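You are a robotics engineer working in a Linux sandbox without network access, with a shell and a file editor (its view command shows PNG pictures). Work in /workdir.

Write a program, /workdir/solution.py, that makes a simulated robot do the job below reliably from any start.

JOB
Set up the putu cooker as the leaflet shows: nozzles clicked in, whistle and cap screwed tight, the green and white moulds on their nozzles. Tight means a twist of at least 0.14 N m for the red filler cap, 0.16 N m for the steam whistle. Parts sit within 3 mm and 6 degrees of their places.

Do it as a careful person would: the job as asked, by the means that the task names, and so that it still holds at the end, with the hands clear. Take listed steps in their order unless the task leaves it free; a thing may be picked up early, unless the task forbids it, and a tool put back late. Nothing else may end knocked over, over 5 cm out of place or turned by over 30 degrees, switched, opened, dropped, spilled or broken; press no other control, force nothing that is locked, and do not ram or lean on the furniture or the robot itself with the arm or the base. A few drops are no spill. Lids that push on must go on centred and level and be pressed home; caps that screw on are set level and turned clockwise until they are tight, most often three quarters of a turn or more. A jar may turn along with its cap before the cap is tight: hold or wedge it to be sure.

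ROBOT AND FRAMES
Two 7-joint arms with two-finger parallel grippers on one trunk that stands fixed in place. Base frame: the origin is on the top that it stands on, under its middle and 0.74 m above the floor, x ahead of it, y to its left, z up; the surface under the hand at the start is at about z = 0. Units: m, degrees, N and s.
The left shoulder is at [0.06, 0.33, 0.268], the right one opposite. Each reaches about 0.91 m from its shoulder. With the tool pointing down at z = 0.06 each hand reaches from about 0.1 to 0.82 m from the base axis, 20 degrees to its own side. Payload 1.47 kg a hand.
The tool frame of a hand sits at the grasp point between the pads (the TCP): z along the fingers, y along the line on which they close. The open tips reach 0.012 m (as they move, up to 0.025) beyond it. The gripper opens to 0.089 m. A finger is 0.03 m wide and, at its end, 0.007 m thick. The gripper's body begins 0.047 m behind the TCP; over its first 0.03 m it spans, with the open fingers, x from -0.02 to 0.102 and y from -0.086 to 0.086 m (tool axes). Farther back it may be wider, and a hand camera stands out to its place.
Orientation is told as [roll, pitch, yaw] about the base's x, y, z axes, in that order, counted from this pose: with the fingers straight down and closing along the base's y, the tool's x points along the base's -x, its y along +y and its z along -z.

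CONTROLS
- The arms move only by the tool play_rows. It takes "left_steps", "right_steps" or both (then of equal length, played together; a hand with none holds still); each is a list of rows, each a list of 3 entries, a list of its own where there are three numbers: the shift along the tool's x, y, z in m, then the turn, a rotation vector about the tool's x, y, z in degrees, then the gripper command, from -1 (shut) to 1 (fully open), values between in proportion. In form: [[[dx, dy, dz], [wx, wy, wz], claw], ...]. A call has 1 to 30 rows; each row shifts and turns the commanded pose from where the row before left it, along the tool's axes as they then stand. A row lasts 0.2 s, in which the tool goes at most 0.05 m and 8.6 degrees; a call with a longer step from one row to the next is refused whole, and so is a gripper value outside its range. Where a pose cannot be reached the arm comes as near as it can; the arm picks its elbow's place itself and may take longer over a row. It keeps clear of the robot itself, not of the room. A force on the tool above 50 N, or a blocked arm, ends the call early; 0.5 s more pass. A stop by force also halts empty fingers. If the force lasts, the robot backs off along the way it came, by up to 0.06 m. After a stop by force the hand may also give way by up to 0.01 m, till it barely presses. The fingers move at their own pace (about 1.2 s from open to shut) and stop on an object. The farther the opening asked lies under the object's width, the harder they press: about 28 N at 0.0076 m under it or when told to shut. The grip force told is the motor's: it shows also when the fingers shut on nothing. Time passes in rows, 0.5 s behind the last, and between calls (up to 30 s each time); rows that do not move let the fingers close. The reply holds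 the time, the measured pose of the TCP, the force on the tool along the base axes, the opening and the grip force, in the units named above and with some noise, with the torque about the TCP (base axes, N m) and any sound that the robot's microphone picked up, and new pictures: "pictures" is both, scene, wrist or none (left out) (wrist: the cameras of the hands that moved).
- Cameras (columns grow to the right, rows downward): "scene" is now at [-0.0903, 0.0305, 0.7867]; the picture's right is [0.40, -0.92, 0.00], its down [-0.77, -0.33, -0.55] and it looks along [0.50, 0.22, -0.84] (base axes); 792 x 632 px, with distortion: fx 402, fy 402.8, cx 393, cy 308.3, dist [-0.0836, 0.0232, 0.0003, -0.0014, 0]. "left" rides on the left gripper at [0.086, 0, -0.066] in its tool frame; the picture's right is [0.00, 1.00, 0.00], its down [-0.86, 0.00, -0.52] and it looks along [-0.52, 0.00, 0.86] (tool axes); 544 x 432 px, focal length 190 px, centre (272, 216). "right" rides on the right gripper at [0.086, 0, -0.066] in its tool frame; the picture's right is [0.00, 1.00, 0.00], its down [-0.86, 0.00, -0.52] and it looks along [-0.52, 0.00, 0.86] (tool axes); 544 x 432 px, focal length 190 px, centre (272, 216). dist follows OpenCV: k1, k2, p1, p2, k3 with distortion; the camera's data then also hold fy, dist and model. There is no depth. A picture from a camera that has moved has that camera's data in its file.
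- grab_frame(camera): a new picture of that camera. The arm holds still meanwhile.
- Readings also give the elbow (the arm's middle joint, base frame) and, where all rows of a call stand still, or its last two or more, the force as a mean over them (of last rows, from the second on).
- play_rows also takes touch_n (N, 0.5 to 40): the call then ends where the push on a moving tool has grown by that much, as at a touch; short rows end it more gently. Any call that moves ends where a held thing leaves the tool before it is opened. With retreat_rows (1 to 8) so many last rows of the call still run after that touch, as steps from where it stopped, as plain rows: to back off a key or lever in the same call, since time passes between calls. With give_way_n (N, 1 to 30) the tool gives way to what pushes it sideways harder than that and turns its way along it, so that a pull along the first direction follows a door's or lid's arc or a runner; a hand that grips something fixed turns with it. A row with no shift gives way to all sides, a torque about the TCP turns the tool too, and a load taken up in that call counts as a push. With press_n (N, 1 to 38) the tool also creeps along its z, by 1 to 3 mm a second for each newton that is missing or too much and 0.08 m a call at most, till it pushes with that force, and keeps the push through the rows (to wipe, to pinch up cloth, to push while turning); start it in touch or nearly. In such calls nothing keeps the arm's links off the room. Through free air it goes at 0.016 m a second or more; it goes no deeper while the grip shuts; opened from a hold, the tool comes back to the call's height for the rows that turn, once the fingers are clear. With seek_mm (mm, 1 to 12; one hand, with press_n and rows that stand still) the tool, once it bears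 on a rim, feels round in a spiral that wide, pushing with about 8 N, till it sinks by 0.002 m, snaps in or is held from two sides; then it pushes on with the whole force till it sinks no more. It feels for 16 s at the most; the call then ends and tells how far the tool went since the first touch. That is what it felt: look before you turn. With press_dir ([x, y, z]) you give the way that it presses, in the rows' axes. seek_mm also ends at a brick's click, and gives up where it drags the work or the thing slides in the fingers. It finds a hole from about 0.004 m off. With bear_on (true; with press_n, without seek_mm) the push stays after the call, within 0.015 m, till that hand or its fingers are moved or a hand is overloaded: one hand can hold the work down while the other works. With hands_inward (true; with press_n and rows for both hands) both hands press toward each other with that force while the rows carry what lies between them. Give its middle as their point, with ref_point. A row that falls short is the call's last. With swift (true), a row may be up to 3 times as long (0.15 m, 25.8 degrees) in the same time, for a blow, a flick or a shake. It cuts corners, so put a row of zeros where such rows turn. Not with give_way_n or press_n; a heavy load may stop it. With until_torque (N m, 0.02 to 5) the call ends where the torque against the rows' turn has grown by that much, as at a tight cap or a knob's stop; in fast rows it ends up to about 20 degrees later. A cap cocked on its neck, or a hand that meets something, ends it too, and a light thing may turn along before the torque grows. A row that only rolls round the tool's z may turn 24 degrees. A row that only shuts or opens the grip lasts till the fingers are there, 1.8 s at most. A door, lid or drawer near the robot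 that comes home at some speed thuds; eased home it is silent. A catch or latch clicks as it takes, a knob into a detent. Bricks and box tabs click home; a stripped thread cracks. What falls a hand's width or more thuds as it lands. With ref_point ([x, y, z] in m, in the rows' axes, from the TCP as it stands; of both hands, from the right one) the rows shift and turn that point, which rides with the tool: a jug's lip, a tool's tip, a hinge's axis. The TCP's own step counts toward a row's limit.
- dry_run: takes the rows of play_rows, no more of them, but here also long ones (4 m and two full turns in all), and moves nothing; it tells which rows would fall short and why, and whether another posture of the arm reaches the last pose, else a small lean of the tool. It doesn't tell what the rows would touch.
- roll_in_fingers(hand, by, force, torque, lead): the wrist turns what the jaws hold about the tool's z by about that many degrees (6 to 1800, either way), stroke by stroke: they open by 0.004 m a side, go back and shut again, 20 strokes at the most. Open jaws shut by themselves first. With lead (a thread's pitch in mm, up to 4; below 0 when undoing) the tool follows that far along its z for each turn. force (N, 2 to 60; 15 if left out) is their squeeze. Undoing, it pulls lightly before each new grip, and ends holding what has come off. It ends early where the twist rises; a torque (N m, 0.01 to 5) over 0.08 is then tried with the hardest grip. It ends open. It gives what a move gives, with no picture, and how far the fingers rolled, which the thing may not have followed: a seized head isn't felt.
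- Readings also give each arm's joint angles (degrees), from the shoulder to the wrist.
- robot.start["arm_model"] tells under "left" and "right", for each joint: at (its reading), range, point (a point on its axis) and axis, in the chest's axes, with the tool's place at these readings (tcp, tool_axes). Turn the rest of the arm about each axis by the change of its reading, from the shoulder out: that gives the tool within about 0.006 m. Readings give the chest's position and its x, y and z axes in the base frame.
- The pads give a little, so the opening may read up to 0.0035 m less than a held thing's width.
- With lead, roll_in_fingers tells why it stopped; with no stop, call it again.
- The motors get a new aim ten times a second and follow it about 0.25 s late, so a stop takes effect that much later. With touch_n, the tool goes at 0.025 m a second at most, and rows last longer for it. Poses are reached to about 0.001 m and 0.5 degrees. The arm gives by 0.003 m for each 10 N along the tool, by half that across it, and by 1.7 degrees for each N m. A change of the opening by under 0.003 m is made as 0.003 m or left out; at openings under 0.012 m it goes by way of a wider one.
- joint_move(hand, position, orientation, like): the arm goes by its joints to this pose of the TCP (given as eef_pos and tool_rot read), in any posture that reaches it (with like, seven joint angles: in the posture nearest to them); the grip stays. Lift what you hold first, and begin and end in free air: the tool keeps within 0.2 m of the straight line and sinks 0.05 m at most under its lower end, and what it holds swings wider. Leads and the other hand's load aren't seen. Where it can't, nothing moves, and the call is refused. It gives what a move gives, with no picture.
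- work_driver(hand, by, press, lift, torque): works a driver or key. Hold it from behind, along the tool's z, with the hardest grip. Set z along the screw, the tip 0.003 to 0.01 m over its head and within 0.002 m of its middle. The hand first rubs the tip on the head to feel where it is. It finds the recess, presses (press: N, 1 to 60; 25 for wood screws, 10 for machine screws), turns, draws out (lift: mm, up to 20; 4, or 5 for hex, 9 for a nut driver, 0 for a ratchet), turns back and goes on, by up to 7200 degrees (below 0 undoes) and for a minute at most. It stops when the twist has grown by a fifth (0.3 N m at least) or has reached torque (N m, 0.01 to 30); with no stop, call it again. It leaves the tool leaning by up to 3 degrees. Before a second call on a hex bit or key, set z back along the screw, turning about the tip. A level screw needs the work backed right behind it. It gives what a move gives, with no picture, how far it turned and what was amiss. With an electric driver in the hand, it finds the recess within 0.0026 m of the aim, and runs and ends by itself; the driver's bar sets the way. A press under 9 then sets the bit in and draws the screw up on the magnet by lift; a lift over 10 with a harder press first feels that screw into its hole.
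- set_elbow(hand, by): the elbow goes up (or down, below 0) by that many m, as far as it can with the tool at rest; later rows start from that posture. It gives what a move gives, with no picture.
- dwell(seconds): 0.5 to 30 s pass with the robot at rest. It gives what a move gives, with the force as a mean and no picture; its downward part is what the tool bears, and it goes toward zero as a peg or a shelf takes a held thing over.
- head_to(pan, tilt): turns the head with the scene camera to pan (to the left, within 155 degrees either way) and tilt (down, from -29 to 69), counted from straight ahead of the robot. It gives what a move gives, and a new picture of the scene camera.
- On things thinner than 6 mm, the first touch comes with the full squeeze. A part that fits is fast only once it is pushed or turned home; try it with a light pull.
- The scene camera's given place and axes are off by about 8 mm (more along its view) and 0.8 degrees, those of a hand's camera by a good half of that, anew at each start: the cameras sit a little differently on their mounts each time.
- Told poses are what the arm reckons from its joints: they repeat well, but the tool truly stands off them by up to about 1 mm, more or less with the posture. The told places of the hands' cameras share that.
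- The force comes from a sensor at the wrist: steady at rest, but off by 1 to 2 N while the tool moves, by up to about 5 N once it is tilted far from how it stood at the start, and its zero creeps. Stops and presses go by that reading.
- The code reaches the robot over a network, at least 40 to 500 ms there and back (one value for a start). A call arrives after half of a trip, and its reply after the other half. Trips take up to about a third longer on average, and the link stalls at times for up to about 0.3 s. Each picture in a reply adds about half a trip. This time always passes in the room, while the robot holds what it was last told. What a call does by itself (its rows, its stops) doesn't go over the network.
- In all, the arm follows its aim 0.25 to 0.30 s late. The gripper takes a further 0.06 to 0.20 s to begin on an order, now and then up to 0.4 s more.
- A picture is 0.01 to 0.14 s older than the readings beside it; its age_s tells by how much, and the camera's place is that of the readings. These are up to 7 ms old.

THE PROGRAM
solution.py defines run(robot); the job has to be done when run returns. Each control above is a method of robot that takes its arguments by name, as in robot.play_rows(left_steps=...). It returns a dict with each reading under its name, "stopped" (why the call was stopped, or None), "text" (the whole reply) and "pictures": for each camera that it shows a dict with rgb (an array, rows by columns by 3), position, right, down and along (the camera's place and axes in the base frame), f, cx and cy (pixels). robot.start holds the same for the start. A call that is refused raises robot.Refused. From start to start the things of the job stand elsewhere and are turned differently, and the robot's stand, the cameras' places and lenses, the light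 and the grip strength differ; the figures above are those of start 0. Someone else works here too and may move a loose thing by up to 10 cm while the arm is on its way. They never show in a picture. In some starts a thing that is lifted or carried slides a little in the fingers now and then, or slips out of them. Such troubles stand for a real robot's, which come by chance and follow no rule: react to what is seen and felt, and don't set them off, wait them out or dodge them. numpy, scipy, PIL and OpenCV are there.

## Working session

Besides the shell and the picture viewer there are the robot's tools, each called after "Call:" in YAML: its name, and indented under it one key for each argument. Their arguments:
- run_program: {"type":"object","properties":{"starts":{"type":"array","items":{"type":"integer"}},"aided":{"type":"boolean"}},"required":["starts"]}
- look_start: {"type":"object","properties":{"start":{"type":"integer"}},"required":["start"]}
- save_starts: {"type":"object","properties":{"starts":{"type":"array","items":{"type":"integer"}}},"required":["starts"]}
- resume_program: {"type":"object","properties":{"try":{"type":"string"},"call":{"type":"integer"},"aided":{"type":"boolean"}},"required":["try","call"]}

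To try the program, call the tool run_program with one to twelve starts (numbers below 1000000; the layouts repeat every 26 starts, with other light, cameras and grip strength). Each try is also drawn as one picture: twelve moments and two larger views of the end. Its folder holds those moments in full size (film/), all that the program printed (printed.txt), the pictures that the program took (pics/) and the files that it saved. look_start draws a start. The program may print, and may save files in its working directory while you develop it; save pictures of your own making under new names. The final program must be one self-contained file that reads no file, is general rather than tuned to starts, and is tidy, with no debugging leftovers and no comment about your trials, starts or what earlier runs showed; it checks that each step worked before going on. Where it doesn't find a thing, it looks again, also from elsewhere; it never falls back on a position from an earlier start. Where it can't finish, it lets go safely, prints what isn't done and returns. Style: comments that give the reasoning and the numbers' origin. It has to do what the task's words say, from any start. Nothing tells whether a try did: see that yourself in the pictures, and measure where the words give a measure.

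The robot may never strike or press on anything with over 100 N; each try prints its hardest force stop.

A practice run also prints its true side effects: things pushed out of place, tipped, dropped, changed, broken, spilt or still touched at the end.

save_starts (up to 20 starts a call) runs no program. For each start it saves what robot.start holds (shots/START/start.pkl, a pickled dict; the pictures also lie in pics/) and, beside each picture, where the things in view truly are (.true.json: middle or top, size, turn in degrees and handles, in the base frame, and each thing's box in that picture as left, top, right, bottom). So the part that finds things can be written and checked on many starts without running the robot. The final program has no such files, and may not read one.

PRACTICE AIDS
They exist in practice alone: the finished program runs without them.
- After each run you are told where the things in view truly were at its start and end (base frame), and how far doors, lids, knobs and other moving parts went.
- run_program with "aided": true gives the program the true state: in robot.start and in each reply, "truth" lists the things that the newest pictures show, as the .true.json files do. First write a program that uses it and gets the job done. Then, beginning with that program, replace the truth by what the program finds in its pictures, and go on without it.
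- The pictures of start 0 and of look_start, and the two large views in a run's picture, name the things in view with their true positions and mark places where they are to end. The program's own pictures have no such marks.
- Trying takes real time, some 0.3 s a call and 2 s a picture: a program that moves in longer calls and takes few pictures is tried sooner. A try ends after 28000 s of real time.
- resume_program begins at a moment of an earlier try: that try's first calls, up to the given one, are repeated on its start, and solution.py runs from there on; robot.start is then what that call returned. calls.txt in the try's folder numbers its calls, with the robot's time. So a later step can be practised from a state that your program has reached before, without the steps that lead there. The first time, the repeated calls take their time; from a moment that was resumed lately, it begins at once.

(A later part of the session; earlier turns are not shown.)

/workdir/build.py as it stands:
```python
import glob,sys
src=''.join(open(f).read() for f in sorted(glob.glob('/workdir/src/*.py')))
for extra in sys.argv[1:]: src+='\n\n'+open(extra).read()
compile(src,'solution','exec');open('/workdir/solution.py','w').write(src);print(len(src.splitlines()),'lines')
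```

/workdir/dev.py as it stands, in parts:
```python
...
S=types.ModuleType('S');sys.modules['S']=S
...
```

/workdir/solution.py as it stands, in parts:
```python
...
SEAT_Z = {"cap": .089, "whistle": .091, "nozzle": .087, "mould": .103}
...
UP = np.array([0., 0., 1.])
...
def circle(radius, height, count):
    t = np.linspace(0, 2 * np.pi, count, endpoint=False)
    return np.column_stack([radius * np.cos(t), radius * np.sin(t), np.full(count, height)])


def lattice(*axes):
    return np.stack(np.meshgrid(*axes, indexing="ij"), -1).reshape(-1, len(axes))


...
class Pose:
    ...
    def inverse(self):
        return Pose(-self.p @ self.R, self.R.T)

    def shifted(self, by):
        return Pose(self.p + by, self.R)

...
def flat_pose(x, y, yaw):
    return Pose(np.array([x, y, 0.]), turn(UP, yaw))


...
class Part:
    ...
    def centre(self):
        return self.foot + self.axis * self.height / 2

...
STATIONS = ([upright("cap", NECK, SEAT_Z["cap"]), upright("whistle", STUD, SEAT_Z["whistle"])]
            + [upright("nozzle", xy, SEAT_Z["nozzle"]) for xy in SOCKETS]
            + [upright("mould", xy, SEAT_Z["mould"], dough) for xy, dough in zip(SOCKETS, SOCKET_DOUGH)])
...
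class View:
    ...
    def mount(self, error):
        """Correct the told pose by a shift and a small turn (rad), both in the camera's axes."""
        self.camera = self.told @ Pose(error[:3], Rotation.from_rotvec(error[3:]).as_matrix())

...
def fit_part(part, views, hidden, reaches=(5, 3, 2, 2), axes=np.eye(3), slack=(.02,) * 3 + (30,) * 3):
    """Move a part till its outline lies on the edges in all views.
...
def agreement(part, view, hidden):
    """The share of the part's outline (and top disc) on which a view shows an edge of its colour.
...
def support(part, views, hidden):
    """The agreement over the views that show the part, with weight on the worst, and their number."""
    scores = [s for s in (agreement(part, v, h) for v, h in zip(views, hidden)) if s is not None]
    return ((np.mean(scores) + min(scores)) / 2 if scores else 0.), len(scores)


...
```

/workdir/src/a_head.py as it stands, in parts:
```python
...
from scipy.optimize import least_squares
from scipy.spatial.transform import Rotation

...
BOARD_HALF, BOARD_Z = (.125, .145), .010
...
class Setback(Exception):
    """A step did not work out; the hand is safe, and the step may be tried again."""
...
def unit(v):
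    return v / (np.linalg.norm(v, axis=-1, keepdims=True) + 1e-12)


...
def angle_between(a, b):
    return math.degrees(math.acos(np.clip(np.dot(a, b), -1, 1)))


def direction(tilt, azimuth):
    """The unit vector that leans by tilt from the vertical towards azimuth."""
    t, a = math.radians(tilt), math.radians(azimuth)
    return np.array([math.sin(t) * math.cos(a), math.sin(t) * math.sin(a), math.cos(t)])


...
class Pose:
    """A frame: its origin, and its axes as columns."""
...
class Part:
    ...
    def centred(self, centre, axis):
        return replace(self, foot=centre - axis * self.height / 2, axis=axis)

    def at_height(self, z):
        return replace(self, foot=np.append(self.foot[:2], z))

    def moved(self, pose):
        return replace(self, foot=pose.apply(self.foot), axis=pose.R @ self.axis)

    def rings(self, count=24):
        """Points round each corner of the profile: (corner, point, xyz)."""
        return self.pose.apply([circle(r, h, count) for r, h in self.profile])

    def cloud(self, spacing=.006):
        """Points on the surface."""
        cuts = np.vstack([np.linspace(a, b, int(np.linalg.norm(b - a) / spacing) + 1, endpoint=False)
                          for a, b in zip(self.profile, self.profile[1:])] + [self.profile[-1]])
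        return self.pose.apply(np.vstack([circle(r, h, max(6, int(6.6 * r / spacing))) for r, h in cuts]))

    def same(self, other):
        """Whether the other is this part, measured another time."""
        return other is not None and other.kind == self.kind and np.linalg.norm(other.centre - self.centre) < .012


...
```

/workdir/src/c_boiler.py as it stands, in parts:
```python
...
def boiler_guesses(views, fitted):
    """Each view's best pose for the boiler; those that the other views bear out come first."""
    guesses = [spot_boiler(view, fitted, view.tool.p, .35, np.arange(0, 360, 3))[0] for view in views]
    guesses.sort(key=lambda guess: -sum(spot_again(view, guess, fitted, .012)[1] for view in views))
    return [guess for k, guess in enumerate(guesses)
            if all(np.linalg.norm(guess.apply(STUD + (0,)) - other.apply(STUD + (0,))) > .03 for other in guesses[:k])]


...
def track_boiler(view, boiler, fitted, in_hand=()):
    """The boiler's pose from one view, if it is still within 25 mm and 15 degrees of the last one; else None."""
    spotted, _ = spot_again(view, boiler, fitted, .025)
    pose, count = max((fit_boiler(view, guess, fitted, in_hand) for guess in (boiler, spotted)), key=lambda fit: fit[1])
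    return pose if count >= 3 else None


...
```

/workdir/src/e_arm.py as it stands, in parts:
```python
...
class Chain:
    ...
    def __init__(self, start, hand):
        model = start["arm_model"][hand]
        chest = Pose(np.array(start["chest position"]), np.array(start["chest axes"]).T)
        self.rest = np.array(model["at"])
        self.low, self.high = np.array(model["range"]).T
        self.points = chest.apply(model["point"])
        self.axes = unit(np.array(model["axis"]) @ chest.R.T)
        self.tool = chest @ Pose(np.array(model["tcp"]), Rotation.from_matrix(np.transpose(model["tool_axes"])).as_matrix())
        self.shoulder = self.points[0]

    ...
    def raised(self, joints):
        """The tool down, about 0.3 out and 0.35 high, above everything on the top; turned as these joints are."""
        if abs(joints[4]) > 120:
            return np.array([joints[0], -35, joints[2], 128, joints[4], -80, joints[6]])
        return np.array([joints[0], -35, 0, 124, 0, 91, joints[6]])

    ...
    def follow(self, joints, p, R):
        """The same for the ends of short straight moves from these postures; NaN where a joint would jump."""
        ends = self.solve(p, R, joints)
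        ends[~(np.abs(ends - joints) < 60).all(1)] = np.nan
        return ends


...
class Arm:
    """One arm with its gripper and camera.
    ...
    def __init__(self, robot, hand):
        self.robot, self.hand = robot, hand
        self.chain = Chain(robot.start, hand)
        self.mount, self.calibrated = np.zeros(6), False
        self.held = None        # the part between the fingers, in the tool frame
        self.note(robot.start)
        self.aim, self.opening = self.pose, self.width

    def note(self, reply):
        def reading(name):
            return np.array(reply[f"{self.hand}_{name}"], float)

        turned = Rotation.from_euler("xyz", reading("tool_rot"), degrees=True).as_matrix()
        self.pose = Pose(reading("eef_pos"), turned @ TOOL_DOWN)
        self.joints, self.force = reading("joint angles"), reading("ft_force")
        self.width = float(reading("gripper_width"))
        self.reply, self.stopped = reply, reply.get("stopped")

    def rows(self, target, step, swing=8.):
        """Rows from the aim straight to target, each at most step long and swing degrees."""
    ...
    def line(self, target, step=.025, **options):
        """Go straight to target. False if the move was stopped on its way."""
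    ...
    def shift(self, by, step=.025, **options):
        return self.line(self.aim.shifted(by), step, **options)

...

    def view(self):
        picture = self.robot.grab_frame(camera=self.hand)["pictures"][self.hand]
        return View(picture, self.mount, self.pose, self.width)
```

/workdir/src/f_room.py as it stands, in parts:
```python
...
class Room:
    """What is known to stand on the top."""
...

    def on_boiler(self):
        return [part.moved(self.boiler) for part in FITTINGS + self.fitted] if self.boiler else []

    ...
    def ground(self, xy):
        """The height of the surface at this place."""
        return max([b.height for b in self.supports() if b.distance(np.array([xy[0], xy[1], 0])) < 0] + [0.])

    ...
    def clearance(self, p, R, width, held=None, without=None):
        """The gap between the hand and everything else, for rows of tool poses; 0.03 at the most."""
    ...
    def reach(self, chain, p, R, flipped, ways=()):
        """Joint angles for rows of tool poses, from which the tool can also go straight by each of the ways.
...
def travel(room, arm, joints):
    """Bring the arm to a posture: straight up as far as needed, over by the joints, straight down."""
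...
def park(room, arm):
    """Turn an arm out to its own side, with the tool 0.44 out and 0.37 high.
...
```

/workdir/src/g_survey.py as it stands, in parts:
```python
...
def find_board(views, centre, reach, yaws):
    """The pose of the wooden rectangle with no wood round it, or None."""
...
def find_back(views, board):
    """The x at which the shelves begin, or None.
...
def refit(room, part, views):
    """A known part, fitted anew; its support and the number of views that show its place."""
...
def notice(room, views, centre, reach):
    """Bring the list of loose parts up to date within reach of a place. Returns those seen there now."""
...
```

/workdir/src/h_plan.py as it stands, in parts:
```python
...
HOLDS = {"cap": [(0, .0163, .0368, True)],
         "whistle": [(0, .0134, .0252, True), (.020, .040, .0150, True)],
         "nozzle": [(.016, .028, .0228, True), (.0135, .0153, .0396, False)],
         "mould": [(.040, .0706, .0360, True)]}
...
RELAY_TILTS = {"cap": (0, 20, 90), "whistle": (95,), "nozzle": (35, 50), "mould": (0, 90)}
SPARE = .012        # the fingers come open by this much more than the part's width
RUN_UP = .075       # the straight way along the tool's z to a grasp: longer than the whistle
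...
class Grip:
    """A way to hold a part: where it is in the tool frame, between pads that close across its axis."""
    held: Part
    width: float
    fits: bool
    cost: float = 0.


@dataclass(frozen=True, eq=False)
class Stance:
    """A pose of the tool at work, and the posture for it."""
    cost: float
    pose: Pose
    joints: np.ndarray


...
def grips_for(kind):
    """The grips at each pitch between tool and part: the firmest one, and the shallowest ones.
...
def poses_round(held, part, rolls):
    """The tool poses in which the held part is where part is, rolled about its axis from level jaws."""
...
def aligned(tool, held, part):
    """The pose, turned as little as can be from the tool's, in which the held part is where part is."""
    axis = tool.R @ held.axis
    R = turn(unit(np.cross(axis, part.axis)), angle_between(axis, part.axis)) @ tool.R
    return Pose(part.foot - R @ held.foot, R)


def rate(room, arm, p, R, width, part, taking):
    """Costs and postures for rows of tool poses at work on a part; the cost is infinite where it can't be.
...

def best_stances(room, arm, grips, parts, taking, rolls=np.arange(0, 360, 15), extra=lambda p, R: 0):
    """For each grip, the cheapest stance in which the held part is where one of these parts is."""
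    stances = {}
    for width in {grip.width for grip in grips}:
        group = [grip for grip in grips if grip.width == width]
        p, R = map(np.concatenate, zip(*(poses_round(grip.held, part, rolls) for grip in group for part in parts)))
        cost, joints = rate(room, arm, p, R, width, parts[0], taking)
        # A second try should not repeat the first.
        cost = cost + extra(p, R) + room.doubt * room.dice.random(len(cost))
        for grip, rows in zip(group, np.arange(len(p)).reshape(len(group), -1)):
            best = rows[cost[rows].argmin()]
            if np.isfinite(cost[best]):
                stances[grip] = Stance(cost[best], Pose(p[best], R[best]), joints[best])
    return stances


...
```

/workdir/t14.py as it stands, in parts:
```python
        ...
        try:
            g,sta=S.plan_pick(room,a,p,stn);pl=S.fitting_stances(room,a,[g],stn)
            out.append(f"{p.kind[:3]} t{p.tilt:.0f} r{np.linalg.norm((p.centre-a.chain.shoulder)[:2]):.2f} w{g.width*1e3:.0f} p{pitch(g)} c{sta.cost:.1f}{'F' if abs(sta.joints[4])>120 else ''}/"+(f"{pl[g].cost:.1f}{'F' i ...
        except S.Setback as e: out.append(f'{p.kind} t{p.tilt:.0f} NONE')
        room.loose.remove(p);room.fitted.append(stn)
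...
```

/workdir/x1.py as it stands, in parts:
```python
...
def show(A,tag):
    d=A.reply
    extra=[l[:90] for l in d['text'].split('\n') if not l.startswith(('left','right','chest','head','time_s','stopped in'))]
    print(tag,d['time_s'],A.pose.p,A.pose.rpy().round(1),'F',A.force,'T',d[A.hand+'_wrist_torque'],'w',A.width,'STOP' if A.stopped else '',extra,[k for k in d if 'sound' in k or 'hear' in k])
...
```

```bash
cd /workdir && cat > ed.py <<'EOF'
def sub(f,a,b):
    f='/workdir/src/'+f;s=open(f).read();assert s.count(a)==1,(f,s.count(a),a);open(f,'w').write(s.replace(a,b))
def block(f,start,end,new):
    f='/workdir/src/'+f;s=open(f).read();i=s.index(start);j=s.index(end,i) if end else len(s);open(f,'w').write(s[:i]+new+s[j:])
EOF
python3 - <<'EOF'
from ed import *
sub('e_arm.py','if abs(joints[4]) > 120:','if abs(joints[4]) > 120 and joints[5] < 0:')
sub('h_plan.py','''    fits: bool
    cost: float = 0.
''','''    fits: bool
    cost: float = 0.

    @property
    def pitch(self):
        """The angle between the part's axis and the tool's; above 0 where its top leans to the camera."""
        return math.degrees(math.atan2(self.held.axis[0], -self.held.axis[2]))
''')
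block('h_plan.py','def best_stances',None,'''class Options:
    """All stances for some grips on a part in some poses; the arrays run by grip, pose and roll."""

    def __init__(self, room, arm, grips, parts, taking, rolls=range(0, 360, 15)):
        self.grips, shape = grips, (len(grips), len(parts), len(rolls))
        self.p, self.R = np.zeros(shape + (3,)), np.zeros(shape + (3, 3))
        self.cost, self.joints = np.zeros(shape), np.zeros(shape + (7,))
        for (i, grip), (j, part) in product(enumerate(grips), enumerate(parts)):
            self.p[i, j], self.R[i, j] = poses_round(grip.held, part, np.array(rolls))
        for width in {grip.width for grip in grips}:
            rows = np.array([grip.width == width for grip in grips])
            cost, joints = rate(room, arm, self.p[rows].reshape(-1, 3), self.R[rows].reshape(-1, 3, 3),
                                width, parts[0], taking)
            self.cost[rows], self.joints[rows] = cost.reshape(-1, *shape[1:]), joints.reshape(-1, *shape[1:], 7)
        # A second try should not just repeat the first.
        self.cost += room.doubt * room.dice.random(shape)

    @property
    def least(self):
        """Each grip's least cost."""
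        return self.cost.min((1, 2), initial=np.inf)

    def stance(self, row):
        """The cheapest stance for the grip in this row."""
        best = (row, *np.unravel_index(self.cost[row].argmin(), self.cost.shape[1:]))
        return Stance(Pose(self.p[best], self.R[best]), self.joints[best])


def fitting_options(room, arm, grips, station):
    """Stances at a station. The camera should look down and in over the lid, so that it sees the marks."""
    part = station.moved(room.boiler)
    options = Options(room, arm, grips, [part], False)
    options.cost += .3 * (1 + options.R[..., 0] @ unit((room.boiler.p - part.foot) * [1, 1, 0]))
    for cost, grip in zip(options.cost, grips):
        cost += abs(grip.pitch) / 60 + max(0, -15 - grip.pitch) / 5 if grip.fits else np.inf
    return options


def free_spots(room, arm, part):
    """Flat places near a part, on the board if may be, with 55 mm free all round and easy to reach."""
    xs, ys = np.arange(room.back - .43, room.back - .12, .02), room.boiler.p[1] + np.arange(-.42, .42, .02)
    spots = np.array([[x, y, room.ground((x, y))] for x, y in product(xs, ys)])
    free = cKDTree(room.cloud(part)[:, :2]).query(spots[:, :2])[0]
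    radius = np.linalg.norm((spots - arm.chain.shoulder)[:, :2], axis=1)
    cost = np.linalg.norm(spots - part.foot, axis=1) + np.abs(radius - .4) + .1 * (spots[:, 2] != BOARD_Z)
    cost[(free < .055) | ~np.isin(spots[:, 2], (0, BOARD_Z)) | (radius < .27)] = np.inf
    chosen = []
    while len(chosen) < 3 and np.isfinite(cost).any():
        chosen.append(spots[cost.argmin()])
        cost[np.linalg.norm(spots - chosen[-1], axis=1) < .1] = np.inf
    return chosen


def relay_options(room, arm, grips, part, station):
    """Stances that put a part down in a free place; their costs include taking it from there to its station."""
    poses = []
    for spot, tilt in product(free_spots(room, arm, part), RELAY_TILTS[part.kind]):
        for azimuth in range(0, 360, 30 if tilt else 90):
            pose = part.centred(spot, direction(max(tilt, 1.5), azimuth))
            poses.append(pose.at_height(pose.foot[2] + spot[2] - pose.rings()[..., 2].min()))
    # The part itself comes first, so that it isn't taken for an obstacle.
    options = Options(room, arm, grips, [part] + poses, False, (0, 180))
    known = [grip for grip in grips_for(part.kind) if grip.fits and -20 <= grip.pitch <= 80]
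    onward = fitting_options(room, arm, known, station).least + [grip.cost for grip in known]
    picks = Options(room, arm, known, [part] + poses, True, (0, 180)).cost.min(2)
    # Where no grip would do from there, a further relay has to follow.
    later = np.minimum((picks + onward[:, None]).min(0), [12 + pose.tilt / 10 for pose in [part] + poses])
    options.cost += np.append(np.inf, RELAY_COST + later[1:])[:, None]
    return options


def plan_pick(room, arm, part, station):
    """The grip and the stance in which to take a part, all the way to its station reckoned in."""
    picks = Options(room, arm, grips_for(part.kind), [part], True)
    rows = np.flatnonzero(np.isfinite(picks.least))
    grips = [picks.grips[row] for row in rows]
    cost = picks.least[rows] + [grip.cost for grip in grips] + plan_places(room, arm, grips, part, station)[0]
    if not np.isfinite(cost).any():
        raise Setback(f"there is no way to take the {part.name}")
    return grips[cost.argmin()], picks.stance(rows[cost.argmin()])


def plan_places(room, arm, grips, part, station):
    """For each grip the cost of going on from the pick; and the options at the station and for a relay.

    A relay is only worked out where the station is hard to get at.
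    """
    fitting = fitting_options(room, arm, grips, station)
    if fitting.least.min(initial=np.inf) < 2 * RELAY_COST:
        return fitting.least, fitting, None
    relay = relay_options(room, arm, grips, part, station)
    return np.minimum(fitting.least, relay.least), fitting, relay
''')
sub('h_plan.py','''    cost: float
    pose: Pose''','''    pose: Pose''')
sub('h_plan.py','SPARE = .012 ','RELAY_COST = 3.5    # as much as working with the tool leaning by 75 degrees\nSPARE = .012 ')
sub('a_head.py','from scipy.spatial.transform','from scipy.spatial import cKDTree\nfrom scipy.spatial.transform')
EOF
python3 - <<'EOF'
s=open('/workdir/t14.py').read()
i=s.index("            g,sta=S.plan_pick");j=s.index("        except S.Setback")
s=s[:i]+'''            g,sta=S.plan_pick(room,a,p,stn);c,fi,re=S.plan_places(room,a,[g],p,stn);rel=c[0]<fi.least[0];pl=(re if rel else fi).stance(0)
            F=lambda q:'F' if abs(q.joints[4])>120 and q.joints[5]<0 else '';L=lambda q:round(S.angle_between(-q.pose.R[:,2],S.UP))
            if p.tilt>1 or pitch(g): out.append(f"{p.kind[:3]} t{p.tilt:.0f} r{np.linalg.norm((p.centre-a.chain.shoulder)[:2]):.2f} w{g.width*1e3:.0f} p{pitch(g)} l{L(sta)}{F(sta)}/{L(pl)}{F(pl)} c{c[0]:.1f}"+(' RELAY' if rel else ''))
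'''+s[j:]
open('/workdir/t14.py','w').write(s)
EOF
python3 t14.py
```

```text
cap 144 0.3 36 [(0.0368, -180, 170)]
whistle 226 0.8 63 [(0.0252, -180, 170), (0.015, -130, 130)]
nozzle 173 0.8 52 [(0.0228, -90, 90), (0.0396, -180, 170)]
mould 144 0.6 36 [(0.036, -180, 170)]
0 7 whi t97 r0.24 w15 p60 l40/60 c3.4 | noz t0 r0.20 w23 p10 l10/10 c0.3
1 6 whi t83 r0.34 w15 p60 l27/60 c3.4 | noz t35 r0.26 w23 p-10 l25/10 c0.3 | noz t0 r0.43 w23 p-10 l10/10 c0.4 | noz t35 r0.29 w23 p10 l25/10 c0.3
2 8 cap t30 r0.44 w37 p10 l20/10 c0.4 | whi t99 r0.40 w25 p100 l1/5 c10.1 RELAY | noz t0 r0.18 w23 p10 l10/10 c0.4
3 6 whi t111 r0.43 w25 p80 l34/80 c6.2 | noz t35 r0.25 w23 p10 l25/10 c0.4
4 12 whi t83 r0.13 w15 p60 l27/60 c3.4 | noz t123 r0.32 w40 p-80 l43/30 c6.4 RELAY
5 10 whi t104 r0.12 w25 p-130 l26/35 c11.0 RELAY
6 7 whi t97 r0.43 w15 p70 l27/70 c4.5
7 6 whi t97 r0.38 w15 p80 l17/80 c5.8 | noz t0 r0.19 w23 p10 l10/10 c0.3
8 5 cap t0 r0.33 w37 p10 l10/10 c0.5 | whi t96 r0.40 w15 p60 l36/60 c3.4 | noz t0 r0.60 w23 p-10 l10/10 c0.3 | noz t35 r0.47 w23 p10 l25/10 c0.3
9 6 cap t0 r0.22 w37 p10 l10/10 c0.4 | whi t106 r0.17 w15 p70 l36/70 c4.5 | noz t0 r0.13 w23 p-10 l10F/10 c0.3
10 7 cap t0 r0.18 w37 p-10 l10/10 c0.4 | whi t97 r0.15 w15 p70 l27/70 c4.5
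11 10 whi t97 r0.38 w25 p100 l3/5 c10.1 RELAY | noz t0 r0.17 w23 p-10 l10/10 c0.3
12 8 cap t32 r0.44 w37 p-40 l8/20 c4.9 RELAY | whi t96 r0.32 w15 p80 l16/80 c5.8 | noz t35 r0.24 w23 p20 l25/20 c0.7
13 5 whi t97 r0.18 w15 p70 l27/70 c4.5 | noz t0 r0.44 w23 p-10 l10/10 c0.3 | noz t0 r0.12 w23 p-20 l20F/20 c1.7
14 5 whi t98 r0.29 w15 p70 l28/70 c4.5
15 5 whi t97 r0.37 w15 p80 l17/80 c5.7 | noz t0 r0.43 w23 p-10 l10/10 c0.3
```

```bash
cd /workdir && python3 - <<'EOF'
from ed import *
sub('e_arm.py','''        self.held = None        # the part between the fingers, in the tool frame
''','''        self.held = None        # the part between the fingers, in the tool frame
        self.heard = ""         # the sounds since this was last cleared
''')
sub('e_arm.py','''        self.reply, self.stopped = reply, reply.get("stopped")
''','''        self.reply, self.stopped = reply, reply.get("stopped")
        self.heard += str(reply.get("heard", ""))
''')
sub('e_arm.py','''    def view(self):''','''    def roll(self, **options):
        """Turn what is between the fingers about the tool's z. True if the twist rose to the torque given."""
        self.note(self.robot.roll_in_fingers(hand=self.hand, **options))
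        self.aim, self.opening = self.pose, self.width
        return "torque asked for" in (self.stopped or "")

    def settle(self):
        """Give the fingers the time they take to shut, if what they held is gone."""
        self.note(self.robot.dwell(seconds=1.5))

    def view(self):''')
sub('h_plan.py','''    pose: Pose
    joints: np.ndarray
''','''    pose: Pose
    joints: np.ndarray

    def posture(self, chain, way):
        """The posture with the tool shifted by way."""
        joints = chain.follow(self.joints, self.pose.shifted(way).p[None], self.pose.R)[0]
        if np.isnan(joints[0]):
            raise Setback("the arm can't come straight to its work")
        return joints
''')
sub('e_arm.py','''        ends[~(np.abs(ends - joints) < 60).all(1)] = np.nan''','''        ends[~(np.abs(ends - joints) < 60).all(-1)] = np.nan''')
EOF
cat > src/i_job.py <<'EOF'


# ---------------------------------------------------------------- the job

# The height of a part's foot where it would stand on the rim of its station, and where it
# rests once it is over or in it, not yet turned or pressed.
RIM_Z = {"cap": .0987, "whistle": .1034, "nozzle": .0998, "mould": .1246}
REST_Z = {"cap": .093, "whistle": .095, "nozzle": .097, "mould": .103}
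LEAD_MM = {"cap": 3., "whistle": 1.4}       # how far each sinks in a turn
TORQUE = .25        # N m: half as much again as the 0.16 that the job asks for
STROKE = 100        # a turn that roll_in_fingers makes forwards only
# Where to try a part that meets the rim: twice by sight, then in rings. The whistle has the least play, 0.7 mm.
PECKS = np.vstack([np.zeros((2, 3)), circle(.0011, 0, 6), circle(.0022, 0, 12)])


class Job:
    """The state of the work, and its steps."""

    def __init__(self, robot):
        self.arms = [Arm(robot, hand) for hand in ("left", "right")]
        self.room = Room([arm.chain.shoulder for arm in self.arms])
        self.arm = self.grip = None     # the arm at work, and how it holds its part
        self.fast = []                  # the stations whose part has been tightened or has clicked
        # The head looks at the middle of the work. Till the shelves are seen, keep to 0.15 beyond that.
        head = robot.start["pictures"]["scene"]
        eye, along = np.array(head["position"]), np.array(head["along"])
        self.middle = self.last_seen = eye - along * eye[2] / along[2]
        self.room.back = self.middle[0] + .15

    def look(self, point, distance, count, slant=22):
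        return look(self.room, self.arm, point, distance, count, slant)

    def use(self, points):
        """Work with the arm that reaches all of these points best; the other one gets out of its way."""
        def stretch(arm):
            return np.linalg.norm((points - arm.chain.shoulder)[:, :2], axis=1).max() - .05 * (arm is self.arm)

        arm = min(self.arms, key=stretch)
        if arm is not self.arm:
            park(self.room, self.arms[arm is self.arms[0]])
            self.arm = arm
        if self.room.boiler and not arm.calibrated and not self.calibrate():
            self.find_boiler()

    # ------------------------------------------------------------ finding things

    def calibrate(self):
        """Calibrate the hand camera on the boiler. False if that isn't where it was thought to be."""
        views = self.look(self.room.boiler.p + .1 * UP, .16, 5)
        found = calibrate(views, self.room.boiler, self.room.fitted) if len(views) >= 3 else None
        if found:
            (self.arm.mount, self.room.boiler), self.arm.calibrated = found, True
        return bool(found)

    def overview(self, offsets):
        """Views from 0.45 away of places along the top; each takes in about 0.4 to all sides."""
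        return [view for dy in offsets for view in self.look(self.middle + [0, dy, 0], .45, 2)]

    def find_boiler(self, views=()):
        """Find the boiler wherever it is."""
        before = self.room.boiler
        for offsets in ((), (0,), (.3, -.3)):
            views = [*views, *self.overview(offsets)]
            for self.room.boiler in boiler_guesses(views, self.room.fitted)[:2]:
                if self.calibrate():
                    return
            self.room.boiler = before
        raise Setback("the boiler isn't to be seen")

    def survey(self):
        """Find the boiler, the shelves, the board and, roughly, the parts."""
        room = self.room
        self.use(self.middle[None])
        views = self.overview((.22, -.22))
        room.board = find_board(views, self.middle, .45, range(0, 180, 3))
        if room.board:
            room.back = find_back(views, room.board) or room.back
        self.find_boiler(views)
        for view in views:
            view.mount(self.arm.mount)
        notice(room, views, self.middle, np.array([.3, .6]))
        if room.board:
            views = self.look(room.board.p, .28, 4)
            room.board = find_board(views, room.board.p, .02, room.board.yaw + np.arange(-4, 4.1, .5)) or room.board
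            notice(room, views, room.board.p, .22)

    def track(self, views):
        """Bring the boiler's pose up to date: it is light, and slides at a push of 5 to 10 N."""
        in_hand = [self.arm.held.moved(view.tool) for view in views[:1] if self.arm.held]
        poses = list(filter(None, (track_boiler(view, self.room.boiler, self.room.fitted, in_hand) for view in views)))
        if poses:
            turns = [(pose.yaw - poses[0].yaw + 180) % 360 - 180 for pose in poses]
            self.room.boiler = flat_pose(*np.mean([pose.p[:2] for pose in poses], 0), poses[0].yaw + np.mean(turns))
        return bool(poses)

    def search(self, wanted):
        """Look over the top, first where a part was last seen, till the test wanted() holds."""
        room = self.room
        places = lattice([room.back - .14, room.back - .40], room.boiler.p[1] + np.linspace(-.6, .6, 5), [0])
        places = sorted(places, key=lambda place: np.linalg.norm(place - self.last_seen))
        for place in [self.last_seen * [1, 1, 0]] + places:
            self.use(place[None])
            notice(room, self.look(place + room.ground(place) * UP, .28, 4), place, .2)
            if wanted():
                return
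        raise Setback("it isn't to be seen anywhere on the top")

    def find(self, station):
        """A loose part for the station, just seen from close by; and those views."""
        room = self.room

        def candidates():
            return [part for part in room.loose if part.kind == station.kind and part.dough in (station.dough, "")]

        for _ in range(4):
            if not candidates():
                self.search(candidates)
            part = min(candidates(), key=lambda part: (part.dough != station.dough, part.tilt > 60,
                                                       np.linalg.norm(part.foot - room.boiler.p)))
            self.use(np.array([other.foot for other in candidates()] + [station.moved(room.boiler).foot]))
            self.last_seen = part.centre
            views = self.look(part.centre, .2 if part.kind == "mould" else .16, 3, 30)
            room.forget(part) if len(views) < 2 else None
            seen = [other for other in notice(room, views, part.centre, .13) if other.name == station.name]
            nearest = min(seen, key=lambda other: np.linalg.norm(other.centre - part.centre), default=None)
            if nearest and np.linalg.norm(nearest.centre - part.centre) < .03:
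                return nearest, views
        raise Setback("it doesn't stay in sight")

    # ------------------------------------------------------------ taking and putting down

    def pick_up(self, station):
        room = self.room
        part, views = self.find(station)
        grip, stance = plan_pick(room, self.arm, part, station)
        self.come_over(grip, stance)
        # The last look comes as late as can be: someone may have moved the part meanwhile.
        view = self.arm.view()
        fit, score, _ = refit(room, part, views + [view])
        still_there = agreement(fit, view, room.hidden(view, fit.centre, fit.kind, fit))
        if score < .4 or (still_there is not None and still_there < .4):
            raise Setback("it is no longer where it was")
        self.close_on(fit, grip, aligned(stance.pose, grip.held, fit))
        room.forget(part)
        self.carry(self.arm.aim.shifted(.05 * UP), .01)

    def come_over(self, grip, stance):
        """Bring the open fingers to where they can go straight in for a grasp."""
        self.arm.grip(grip.width + SPARE)
        travel(self.room, self.arm, stance.posture(self.arm.chain, -RUN_UP * stance.pose.R[:, 2]))

    def go_in(self, pose):
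        """Go to a pose round a part, feeling for anything in the way."""
        arm = self.arm
        start = pose.shifted(-RUN_UP * pose.R[:, 2])
        # The force reads 1 to 2 N off in motion; a stop from that doesn't come twice.
        if not (arm.line(start) and (arm.line(pose, .005, touch_n=3) or arm.line(pose, .002, touch_n=4))):
            arm.line(start)
            raise Setback("the fingers met something")

    def close_on(self, part, grip, pose):
        arm = self.arm
        self.go_in(pose)
        arm.grip(0)
        if abs(arm.width - grip.width) > .003:
            self.let_go(grip.width, -RUN_UP * pose.R[:, 2])
            raise Setback("the fingers didn't close on it as they should")
        arm.held, self.grip = grip.held, grip

    def let_go(self, width, way=.06 * UP):
        self.arm.grip(width + SPARE)
        self.arm.held = None
        self.arm.shift(way, .015)

    def holding(self):
        """Whether the part is still between the fingers. If it is lost, it is sought from here on."""
        arm = self.arm
        if arm.held and abs(arm.width - self.grip.width) > .004:
            self.last_seen, arm.held = arm.held.moved(arm.pose).centre, None
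        return bool(arm.held)

    def carry(self, target, step, **options):
        """Go straight with the part in hand. False if the move was stopped."""
        arrived = self.arm.line(target, step, **options)
        if not self.holding():
            raise Setback("it slipped out of the fingers")
        return arrived

    def deliver(self, station, by_sight=True):
        """Take the part in hand to its station, or put it down where it can be taken better."""
        room, arm = self.room, self.arm
        grip = replace(self.grip, held=arm.held)
        cost, fitting, relay = plan_places(room, arm, [grip], arm.held.moved(arm.pose), station)
        if not np.isfinite(cost[0]):
            raise Setback("there is no place to put it")
        if cost[0] < fitting.least[0]:
            return self.put_down(relay.stance(0))
        height = RIM_Z[station.kind] + .03 - station.foot[2]
        travel(room, arm, fitting.stance(0).posture(arm.chain, height * UP))
        if self.sight() or not by_sight:
            return self.set_on(station)
        if not self.track(self.look(room.boiler.p + .1 * UP, .2, 2)):
            self.find_boiler()
        return self.deliver(station, by_sight=False)

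    def put_down(self, stance):
        arm = self.arm
        travel(self.room, arm, stance.posture(arm.chain, .04 * UP))
        self.carry(stance.pose.shifted(-.008 * UP), .003, touch_n=3)
        part = arm.held.moved(arm.pose)
        self.let_go(self.grip.width)
        self.room.loose.append(part)

    # ------------------------------------------------------------ fitting

    def sight(self, foot_z=None):
        """Measure the part in the hand and the boiler in one picture, so that the camera's errors cancel.

        The pads keep the part in their plane; within it, it may have slid and turned. One view tells
        little about its height, so that is taken from a touch if there was one. False if the
        boiler's marks don't show.
        """
        arm = self.arm
        view, part = arm.view(), arm.held.moved(arm.pose)
        jaws = unit(arm.pose.R[:, 1] * [1, 1, 0])
        hidden = self.room.hidden(view, part.centre, part.kind)
        slack = (.003, .001, .002 if foot_z is None else 0, 0, 6, 0)
        fit = fit_part(part if foot_z is None else part.at_height(foot_z), [view], [hidden], (6, 4, 2, 2),
                       np.column_stack([np.cross(jaws, UP), jaws, UP]), slack)
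        arm.held = fit.moved(arm.pose.inverse())
        return self.track([view])

    def foot_z(self):
        return self.arm.held.moved(self.arm.pose).foot[2]

    def set_on(self, station):
        """Lower the part onto its station; where it meets the rim, lift it and try beside."""
        room, arm, kind = self.room, self.arm, station.kind
        rim = RIM_Z[kind]
        for count, offset in enumerate(PECKS):
            part = station.moved(room.boiler)
            home = aligned(arm.aim, arm.held, part).shifted(offset)
            if room.clearance(home.p[None], home.R[None], arm.width, without=part)[0] < 0:
                self.carry(arm.aim.shifted(.03 * UP), .01)
                raise Setback("as it now sits in the fingers, the hand has no room")
            self.carry(home.shifted((max(self.foot_z(), rim + .003) - part.foot[2]) * UP), .003)
            arm.heard = ""
            for force, step in ((3, .004), (5, .001)):
                if self.foot_z() > REST_Z[kind] + .001:
                    self.carry(home.shifted(-.003 * UP), step, touch_n=force)
            if self.press(station) if kind == "nozzle" else self.foot_z() < (rim + REST_Z[kind]) / 2:
                room.fitted.append(station.at_height(SEAT_Z[kind] if station in self.fast else REST_Z[kind]))
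                return self.let_go(self.grip.width)
            if count == 0:
                self.sight(rim if abs(self.foot_z() - rim) < .003 else None)
            self.carry(arm.aim.shifted(.003 * UP), .003)
        self.carry(arm.aim.shifted(.03 * UP), .01)
        self.grip = replace(self.grip, fits=False)
        raise Setback("it doesn't go onto its station")

    def press(self, station):
        """Press a nozzle harder and harder till it clicks. False if it only stands on the rim.

        In its socket it sinks by 5 mm under 20 N; on the rim it can only slide by 2 mm in the fingers.
        """
        arm, first = self.arm, self.foot_z()
        for force in (20, 30, 39):
            if "snap" not in arm.heard:
                self.carry(arm.aim.shifted(-.025 * UP), .001, touch_n=force)
            if "snap" in arm.heard:
                self.fast.append(station)
                break
            if first - self.foot_z() < .0025 and self.foot_z() > REST_Z["nozzle"] - .002:
                return False
        return True

    def inspect(self, station):
        """Measure the part on a station. If it is not there, or stands askew, it counts as loose again."""
        room = self.room
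        believed = next(part for part in room.fitted if part.same(station))
        self.use(station.moved(room.boiler).foot[None])
        views = self.look(believed.moved(room.boiler).centre, .17, 2, 30)
        if not self.track(views):
            self.find_boiler()
            raise Setback("the boiler has moved")
        part = believed.moved(room.boiler)
        hidden = [room.hidden(view, part.centre, part.kind, part) for view in views]
        fit = fit_part(part, views, hidden, slack=(.005,) * 3 + (8,) * 3)
        room.fitted.remove(believed)
        if support(fit, views, hidden)[0] < .4 or fit.tilt > 6 or np.linalg.norm((fit.foot - part.foot)[:2]) > .003:
            self.last_seen = part.centre
            self.fast = [other for other in self.fast if other is not station]
            room.loose.append(part)
            raise Setback("it doesn't stand on its station")
        height = fit_part(part, views, hidden, slack=(.001, .001, .02, 0, 0, 0)).foot[2]
        room.fitted.append(station.at_height(height))
        return height

    def axial_grip(self, kind):
        """The firmest grip with the tool on the part's axis."""
        return min((grip for grip in grips_for(kind) if grip.fits and abs(grip.pitch) < 1 and abs(grip.held.foot[0]) < 1e-4
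                    and abs(grip.width - HOLDS[kind][0][2]) < 1e-4), key=lambda grip: grip.cost)

    def screw_down(self, station, height):
        """Turn the cap or the whistle clockwise till it is tight, in strokes for which the hand has room."""
        room, arm, kind = self.room, self.arm, station.kind
        grip = self.axial_grip(kind)
        stance = plan_strokes(room, arm, grip, station.at_height(height).moved(room.boiler))
        self.come_over(grip, stance)
        self.track([arm.view()])
        start = aligned(stance.pose, grip.held, station.at_height(height).moved(room.boiler))
        self.go_in(start)
        # The whistle, with the finer thread, takes 3.5 turns.
        for _ in range(5 * 360 // STROKE):
            tight = arm.roll(by=STROKE, force=30, torque=TORQUE, lead=LEAD_MM[kind])
            if arm.stopped:
                break
            height = max(height - LEAD_MM[kind] / 1000 * STROKE / 360, SEAT_Z[kind])
            arm.line(aligned(start, grip.held, station.at_height(height).moved(room.boiler)))
        why = arm.stopped
        self.let_go(grip.width, RUN_UP * UP)
        if not tight:
            raise Setback(f"it didn't get tight ({why})")
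        self.fast.append(station)
        room.fitted = [station if part.same(station) else part for part in room.fitted]

    def press_again(self, station, height):
        """Take a nozzle that hasn't clicked squarely from above, and press it."""
        room, arm, grip = self.room, self.arm, self.axial_grip("nozzle")
        part = station.at_height(height).moved(room.boiler)
        options = Options(room, arm, [grip], [part], True)
        if not np.isfinite(options.least[0]):
            raise Setback("there is no way to press it")
        self.come_over(grip, options.stance(0))
        self.close_on(part, grip, options.stance(0).pose)
        arm.heard = ""
        self.press(station)
        self.let_go(grip.width)

    def advance(self, station):
        """Take the next step for a station. True once its part is seen to be home."""
        if self.holding():
            self.deliver(station)
        elif not any(part.same(station) for part in self.room.fitted):
            self.pick_up(station)
        else:
            height = self.inspect(station)
            if height < station.foot[2] + .002 and (station in self.fast or station.kind == "mould"):
                self.room.fitted[-1] = station
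                return True
            self.fast = [other for other in self.fast if other is not station]
            if station.kind in LEAD_MM:
                self.screw_down(station, height)
            elif station.kind == "nozzle":
                self.press_again(station, height)
            else:
                self.room.loose.append(self.room.fitted.pop().moved(self.room.boiler))
        return False

    def install(self, station):
        """Work at a station till its part is home. False if that doesn't come about in 24 steps."""
        self.room.doubt = 0
        for _ in range(24):
            try:
                if self.advance(station):
                    return True
            except Setback as setback:
                print(f"{station.name}: {setback}; trying again")
                self.room.doubt = min(self.room.doubt + .3, 1.5)
                self.arm.settle()
        return False


def run(robot):
    job = Job(robot)
    job.survey()
    for station in STATIONS:
        if not job.install(station):
            print("not done:", station.name)
            break
    park(job.room, job.arm)
EOF
cat >> src/h_plan.py <<'EOF'


def plan_strokes(room, arm, grip, part):
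    """The stance from which the tool has the most room to roll a stroke clockwise, and 15 degrees either way."""
    p, R = poses_round(grip.held, part, -np.arange(0, 360, 15))
    cost, joints = rate(room, arm, p, R, grip.width, part, True)
    spans = (np.arange(len(p))[:, None] + np.arange(-1, STROKE // 15 + 3)) % len(p)
    total = cost[spans].sum(1) + room.doubt * room.dice.random(len(p))
    # The wrist must not run into its stop on the way.
    total[~(np.abs(np.diff(joints[spans], axis=1)) < 20).all((1, 2))] = np.inf
    if not np.isfinite(total).any():
        raise Setback("the hand has no room to turn it")
    return Stance(Pose(p[total.argmin()], R[total.argmin()]), joints[total.argmin()])
EOF
python3 - <<'EOF'
from ed import *
sub('i_job.py','STROKE = 100        # a turn that roll_in_fingers makes forwards only\n','')
sub('h_plan.py','SPARE = .012 ','STROKE = 100        # a turn that roll_in_fingers makes forwards only\nSPARE = .012 ')
sub('i_job.py','''            room.forget(part) if len(views) < 2 else None
''','''            if len(views) < 2:
                room.forget(part)
''')
sub('f_room.py','''    def on_boiler(self):''','''    def forget(self, part):
        self.loose = [other for other in self.loose if not other.same(part)]

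    def on_boiler(self):''')
EOF
cat > dbg.py <<'EOF'
# ---- development only
import time as _t, pickle as _pk, traceback as _tb
np.set_printoptions(precision=4,suppress=True,linewidth=200)
_NAMES={'cap':'red filler cap','whistle':'steam whistle','nozzle':'steam nozzle','mould':'bamboo'}
_T={'truth':None,'n':0,'pics':0}
class _Spy:
    def __init__(s,r): s._r=r
    def __getattr__(s,k):
        v=getattr(s._r,k)
        if k in('start','Refused'): return v
        def f(*a,**kw):
            d=v(*a,**kw);_T['n']+=1
            if k=='grab_frame': _T['pics']+=1
            if 'truth' in d and k=='grab_frame': _T['truth']=d['truth']
            if 'time_s' in d: _T['t']=d['time_s']
            if d.get('heard'): P('   heard',d['heard'],k)
            if d.get('stopped') and not kw.get('touch_n') : P('   stopped',k,d['stopped'])
            elif d.get('stopped') and 'touch' not in d['stopped'] and 'push' not in d['stopped']: P('   stopped*',k,d['stopped'])
            return d
        return f
_LOG=open('log.txt','w')
def P(*a): print(f"[{_T['n']} p{_T['pics']} {_T.get('t',0):.0f}s]",*a,file=_LOG,flush=True)
def _err(p):
    T=[t for t in _T['truth'] or [] if _NAMES[p.kind] in t['name']]
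    if not T: return ''
    t=min(T,key=lambda t:np.linalg.norm(p.centre-t['centre']));return f"err{((p.centre-t['centre'])*1e3).round(1)} tilt {p.tilt:.1f}/{t['tilt']}"
def _berr(b):
    T=[t for t in _T['truth'] or [] if 'boiler' in t['name']]
    return f"B{b.p[:2]} {b.yaw:.2f}"+(f" err{((b.p-T[0]['centre'])[:2]*1e3).round(1)}" if T else '')
def _wrap(cls,name,after):
    o=getattr(cls,name)
    def f(s,*a,**k):
        r=o(s,*a,**k);after(s,r,*a,**k);return r
    setattr(cls,name,f)
_wrap(Job,'survey',lambda s,r:P('survey',_berr(s.room.boiler),'back',round(s.room.back,3),[(p.name,p.centre.round(3).tolist(),round(p.tilt)) for p in s.room.loose]))
_wrap(Job,'calibrate',lambda s,r:P('calibrate',s.arm.hand,r,s.arm.mount))
_wrap(Job,'find',lambda s,r,st:P('found',r[0].name,r[0].centre,round(r[0].tilt),_err(r[0])))
_wrap(Job,'close_on',lambda s,r,p,g,pose:P(' closed',s.arm.hand,'w',s.arm.width,'pitch',round(g.pitch),'lean',round(angle_between(-pose.R[:,2],UP)),_err(p),s.arm.joints.round()))
def _sight(s,r,*a):
    h=s.arm.held;g=s.grip.held
    P(' sight',a,r,'dfoot',((h.foot-g.foot)*1e3).round(1),'dpitch',round(replace(s.grip,held=h).pitch-s.grip.pitch,1),_err(h.moved(s.arm.pose)),_berr(s.room.boiler))
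_wrap(Job,'sight',_sight)
def _carry(s,r,t,step,**k):
    if k: P('  touch',k['touch_n'],r,'foot',round(s.foot_z(),4),s.arm.force)
_wrap(Job,'carry',_carry)
_wrap(Job,'put_down',lambda s,r,st:P(' relayed',s.room.loose[-1].centre,round(s.room.loose[-1].tilt)))
_wrap(Job,'inspect',lambda s,r,st:P(' inspect',st.name,round(r,4),_err(s.room.fitted[-1].moved(s.room.boiler)),_berr(s.room.boiler)))
_wrap(Job,'search',lambda s,r,w:P(' searched',[(p.name,p.centre.round(3).tolist(),round(p.tilt)) for p in s.room.loose]))
_R=[]
def _roll(s,r,**k):
    _R.append(s.reply.get('fingers rolled'))
    if s.stopped: P(' rolled',_R,s.pose.p,s.stopped,s.reply[s.hand+'_wrist_torque']);_R.clear()
_wrap(Arm,'roll',_roll)
_adv=Job.advance
def _advance(s,st):
    try: return _adv(s,st)
    except Setback as e: P('SETBACK',st.name,e,'@',[f.name for f in _tb.extract_tb(e.__traceback__)][2:]);raise
Job.advance=_advance
_run=run
def run(robot):
    t=_t.process_time()
    try: _run(_Spy(robot))
    finally: P('end cpu',round(_t.process_time()-t));print('calls',_T['n'],'pics',_T['pics'],'sim',_T.get('t'),'cpu',round(_t.process_time()-t))
EOF
python3 build.py dbg.py && python3 -m pyflakes solution.py 2>&1 | head
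```

```text
1949 lines
python3.13: No module named pyflakes
```

Call:
run_program:
  starts: [1,8]
  aided: true

```text
start 1: the program ran to its end; ended at 1149 s after 532 calls; force stops 0; side effects: none; picture: runs/012_start1/film.png
truly, at the start (base frame, m): putu boiler middle [0.349, 0.036, 0.052], turned -91.0 degrees; bamboo mould of green dough middle [0.387, -0.198, 0.042], turned -88.0 degrees; bamboo mould of white dough middle [0.467, -0.195, 0.042], turned -88.0 degrees; bamboo mould of white dough middle [0.47, -0.275, 0.042], turned -88.0 degrees; bamboo mould of green dough middle [0.39, -0.278, 0.042], turned -88.0 degrees; steam nozzle middle [0.32, 0.341, 0.027], turned -130.0 degrees; steam nozzle middle [0.485, 0.28, 0.029], turned -37.0 degrees; steam nozzle middle [0.268, 0.229, 0.029], turned -138.0 degrees; steam nozzle middle [0.313, 0.474, 0.017], turned -107.0 degrees; red filler cap middle [0.378, 0.228, 0.019], turned 22.0 degrees; steam whistle middle [0.378, 0.456, 0.017], turned 67.0 degrees; packed snack box middle [0.651, 0.3, 0.229], turned -90.0 degrees; nozzle board middle [0.348, 0.326, 0.012], turned -95.0 degrees; packed snack box middle [0.661, 0.298, 0.174], turned -92.0 degrees; packed snack box middle [0.655, 0.496, 0.174], turned -87.0 degrees; packed snack box middle [0.66, 0.354, 0.028], turned -92.0 degrees
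truly, at the end (base frame, m): putu boiler middle [0.349, 0.034, 0.052], turned -92.0 degrees; bamboo mould of green dough middle [0.388, 0.033, 0.141], turned -28.0 degrees; bamboo mould of white dough middle [0.392, 0.104, 0.14], turned 107.0 degrees; bamboo mould of white dough middle [0.31, 0.036, 0.141], turned -119.0 degrees; bamboo mould of green dough middle [0.312, 0.107, 0.141], turned -132.0 degrees; steam nozzle middle [0.312, 0.108, 0.106], turned -74.0 degrees; steam nozzle middle [0.389, 0.032, 0.106], turned 101.0 degrees; steam nozzle middle [0.392, 0.105, 0.106], turned -154.0 degrees; steam nozzle middle [0.309, 0.036, 0.106], turned 12.0 degrees; red filler cap middle [0.304, -0.036, 0.096], turned -140.0 degrees; steam whistle middle [0.391, -0.04, 0.121], turned 119.0 degrees; red checked towel middle [0.101, -0.632, 0.023], its own corners [[0.197, -0.578, 0.01], [0.129, -0.656, 0.001], [0.009, -0.72, 0.001], [0.134, -0.578, 0.02]], 20% lying open
calls 532 pics 103 sim 1148.4 cpu 50

start 8: the program ran to its end; ended at 1291 s after 608 calls; force stops 0; side effects: none; picture: runs/012_start8/film.png
truly, at the start (base frame, m): putu boiler middle [0.239, 0.479, 0.052], turned -88.0 degrees; bamboo mould of green dough middle [0.217, 0.259, 0.042], turned -88.0 degrees; bamboo mould of white dough middle [0.297, 0.262, 0.042], turned -88.0 degrees; bamboo mould of white dough middle [0.3, 0.182, 0.042], turned -88.0 degrees; bamboo mould of green dough middle [0.22, 0.179, 0.042], turned -88.0 degrees; steam nozzle middle [0.342, 0.861, 0.019], turned -147.0 degrees; steam nozzle middle [0.035, 0.743, 0.019], turned -78.0 degrees; steam nozzle middle [0.09, 0.914, 0.019], turned -93.0 degrees; steam nozzle middle [0.178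, 0.785, 0.027], turned -142.0 degrees; red filler cap middle [0.128, 0.655, 0.019], turned 106.0 degrees; steam whistle middle [0.231, 0.694, 0.021], turned 7.0 degrees; banana leaf bundle middle [0.505, -0.11, 0.164], turned -91.0 degrees; banana leaf bundle middle [0.505, -0.11, 0.012], turned -89.0 degrees; leaflet middle [0.483, 0.315, 0.133], turned -95.0 degrees; mould tray middle [0.259, 0.22, 0.007], turned -88.0 degrees; nozzle board middle [0.185, 0.775, 0.012], turned -90.0 degrees
truly, at the end (base frame, m): putu boiler middle [0.236, 0.477, 0.052], turned -88.0 degrees; bamboo mould of green dough middle [0.277, 0.477, 0.14], turned -88.0 degrees; bamboo mould of white dough middle [0.275, 0.55, 0.141], turned -163.0 degrees; bamboo mould of white dough middle [0.197, 0.475, 0.14], turned -134.0 degrees; bamboo mould of green dough middle [0.194, 0.547, 0.14], turned -133.0 degrees; steam nozzle middle [0.194, 0.547, 0.106], turned 154.0 degrees; steam nozzle middle [0.276, 0.478, 0.106], turned 146.0 degrees; steam nozzle middle [0.196, 0.475, 0.106], turned -93.0 degrees; red filler cap middle [0.197, 0.403, 0.094], turned 91.0 degrees; steam whistle middle [0.284, 0.406, 0.121], turned 140.0 degrees; nozzle board middle [0.185, 0.775, 0.012], turned -90.0 degrees
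cap: the robot refused a move: it found no way there; nothing moved; trying again
cap: the robot refused a move: it found no way there; nothing moved; trying again
nozzle: it doesn't stand on its station; trying again
calls 606 pics 120 sim 1291.2 cpu 55
```

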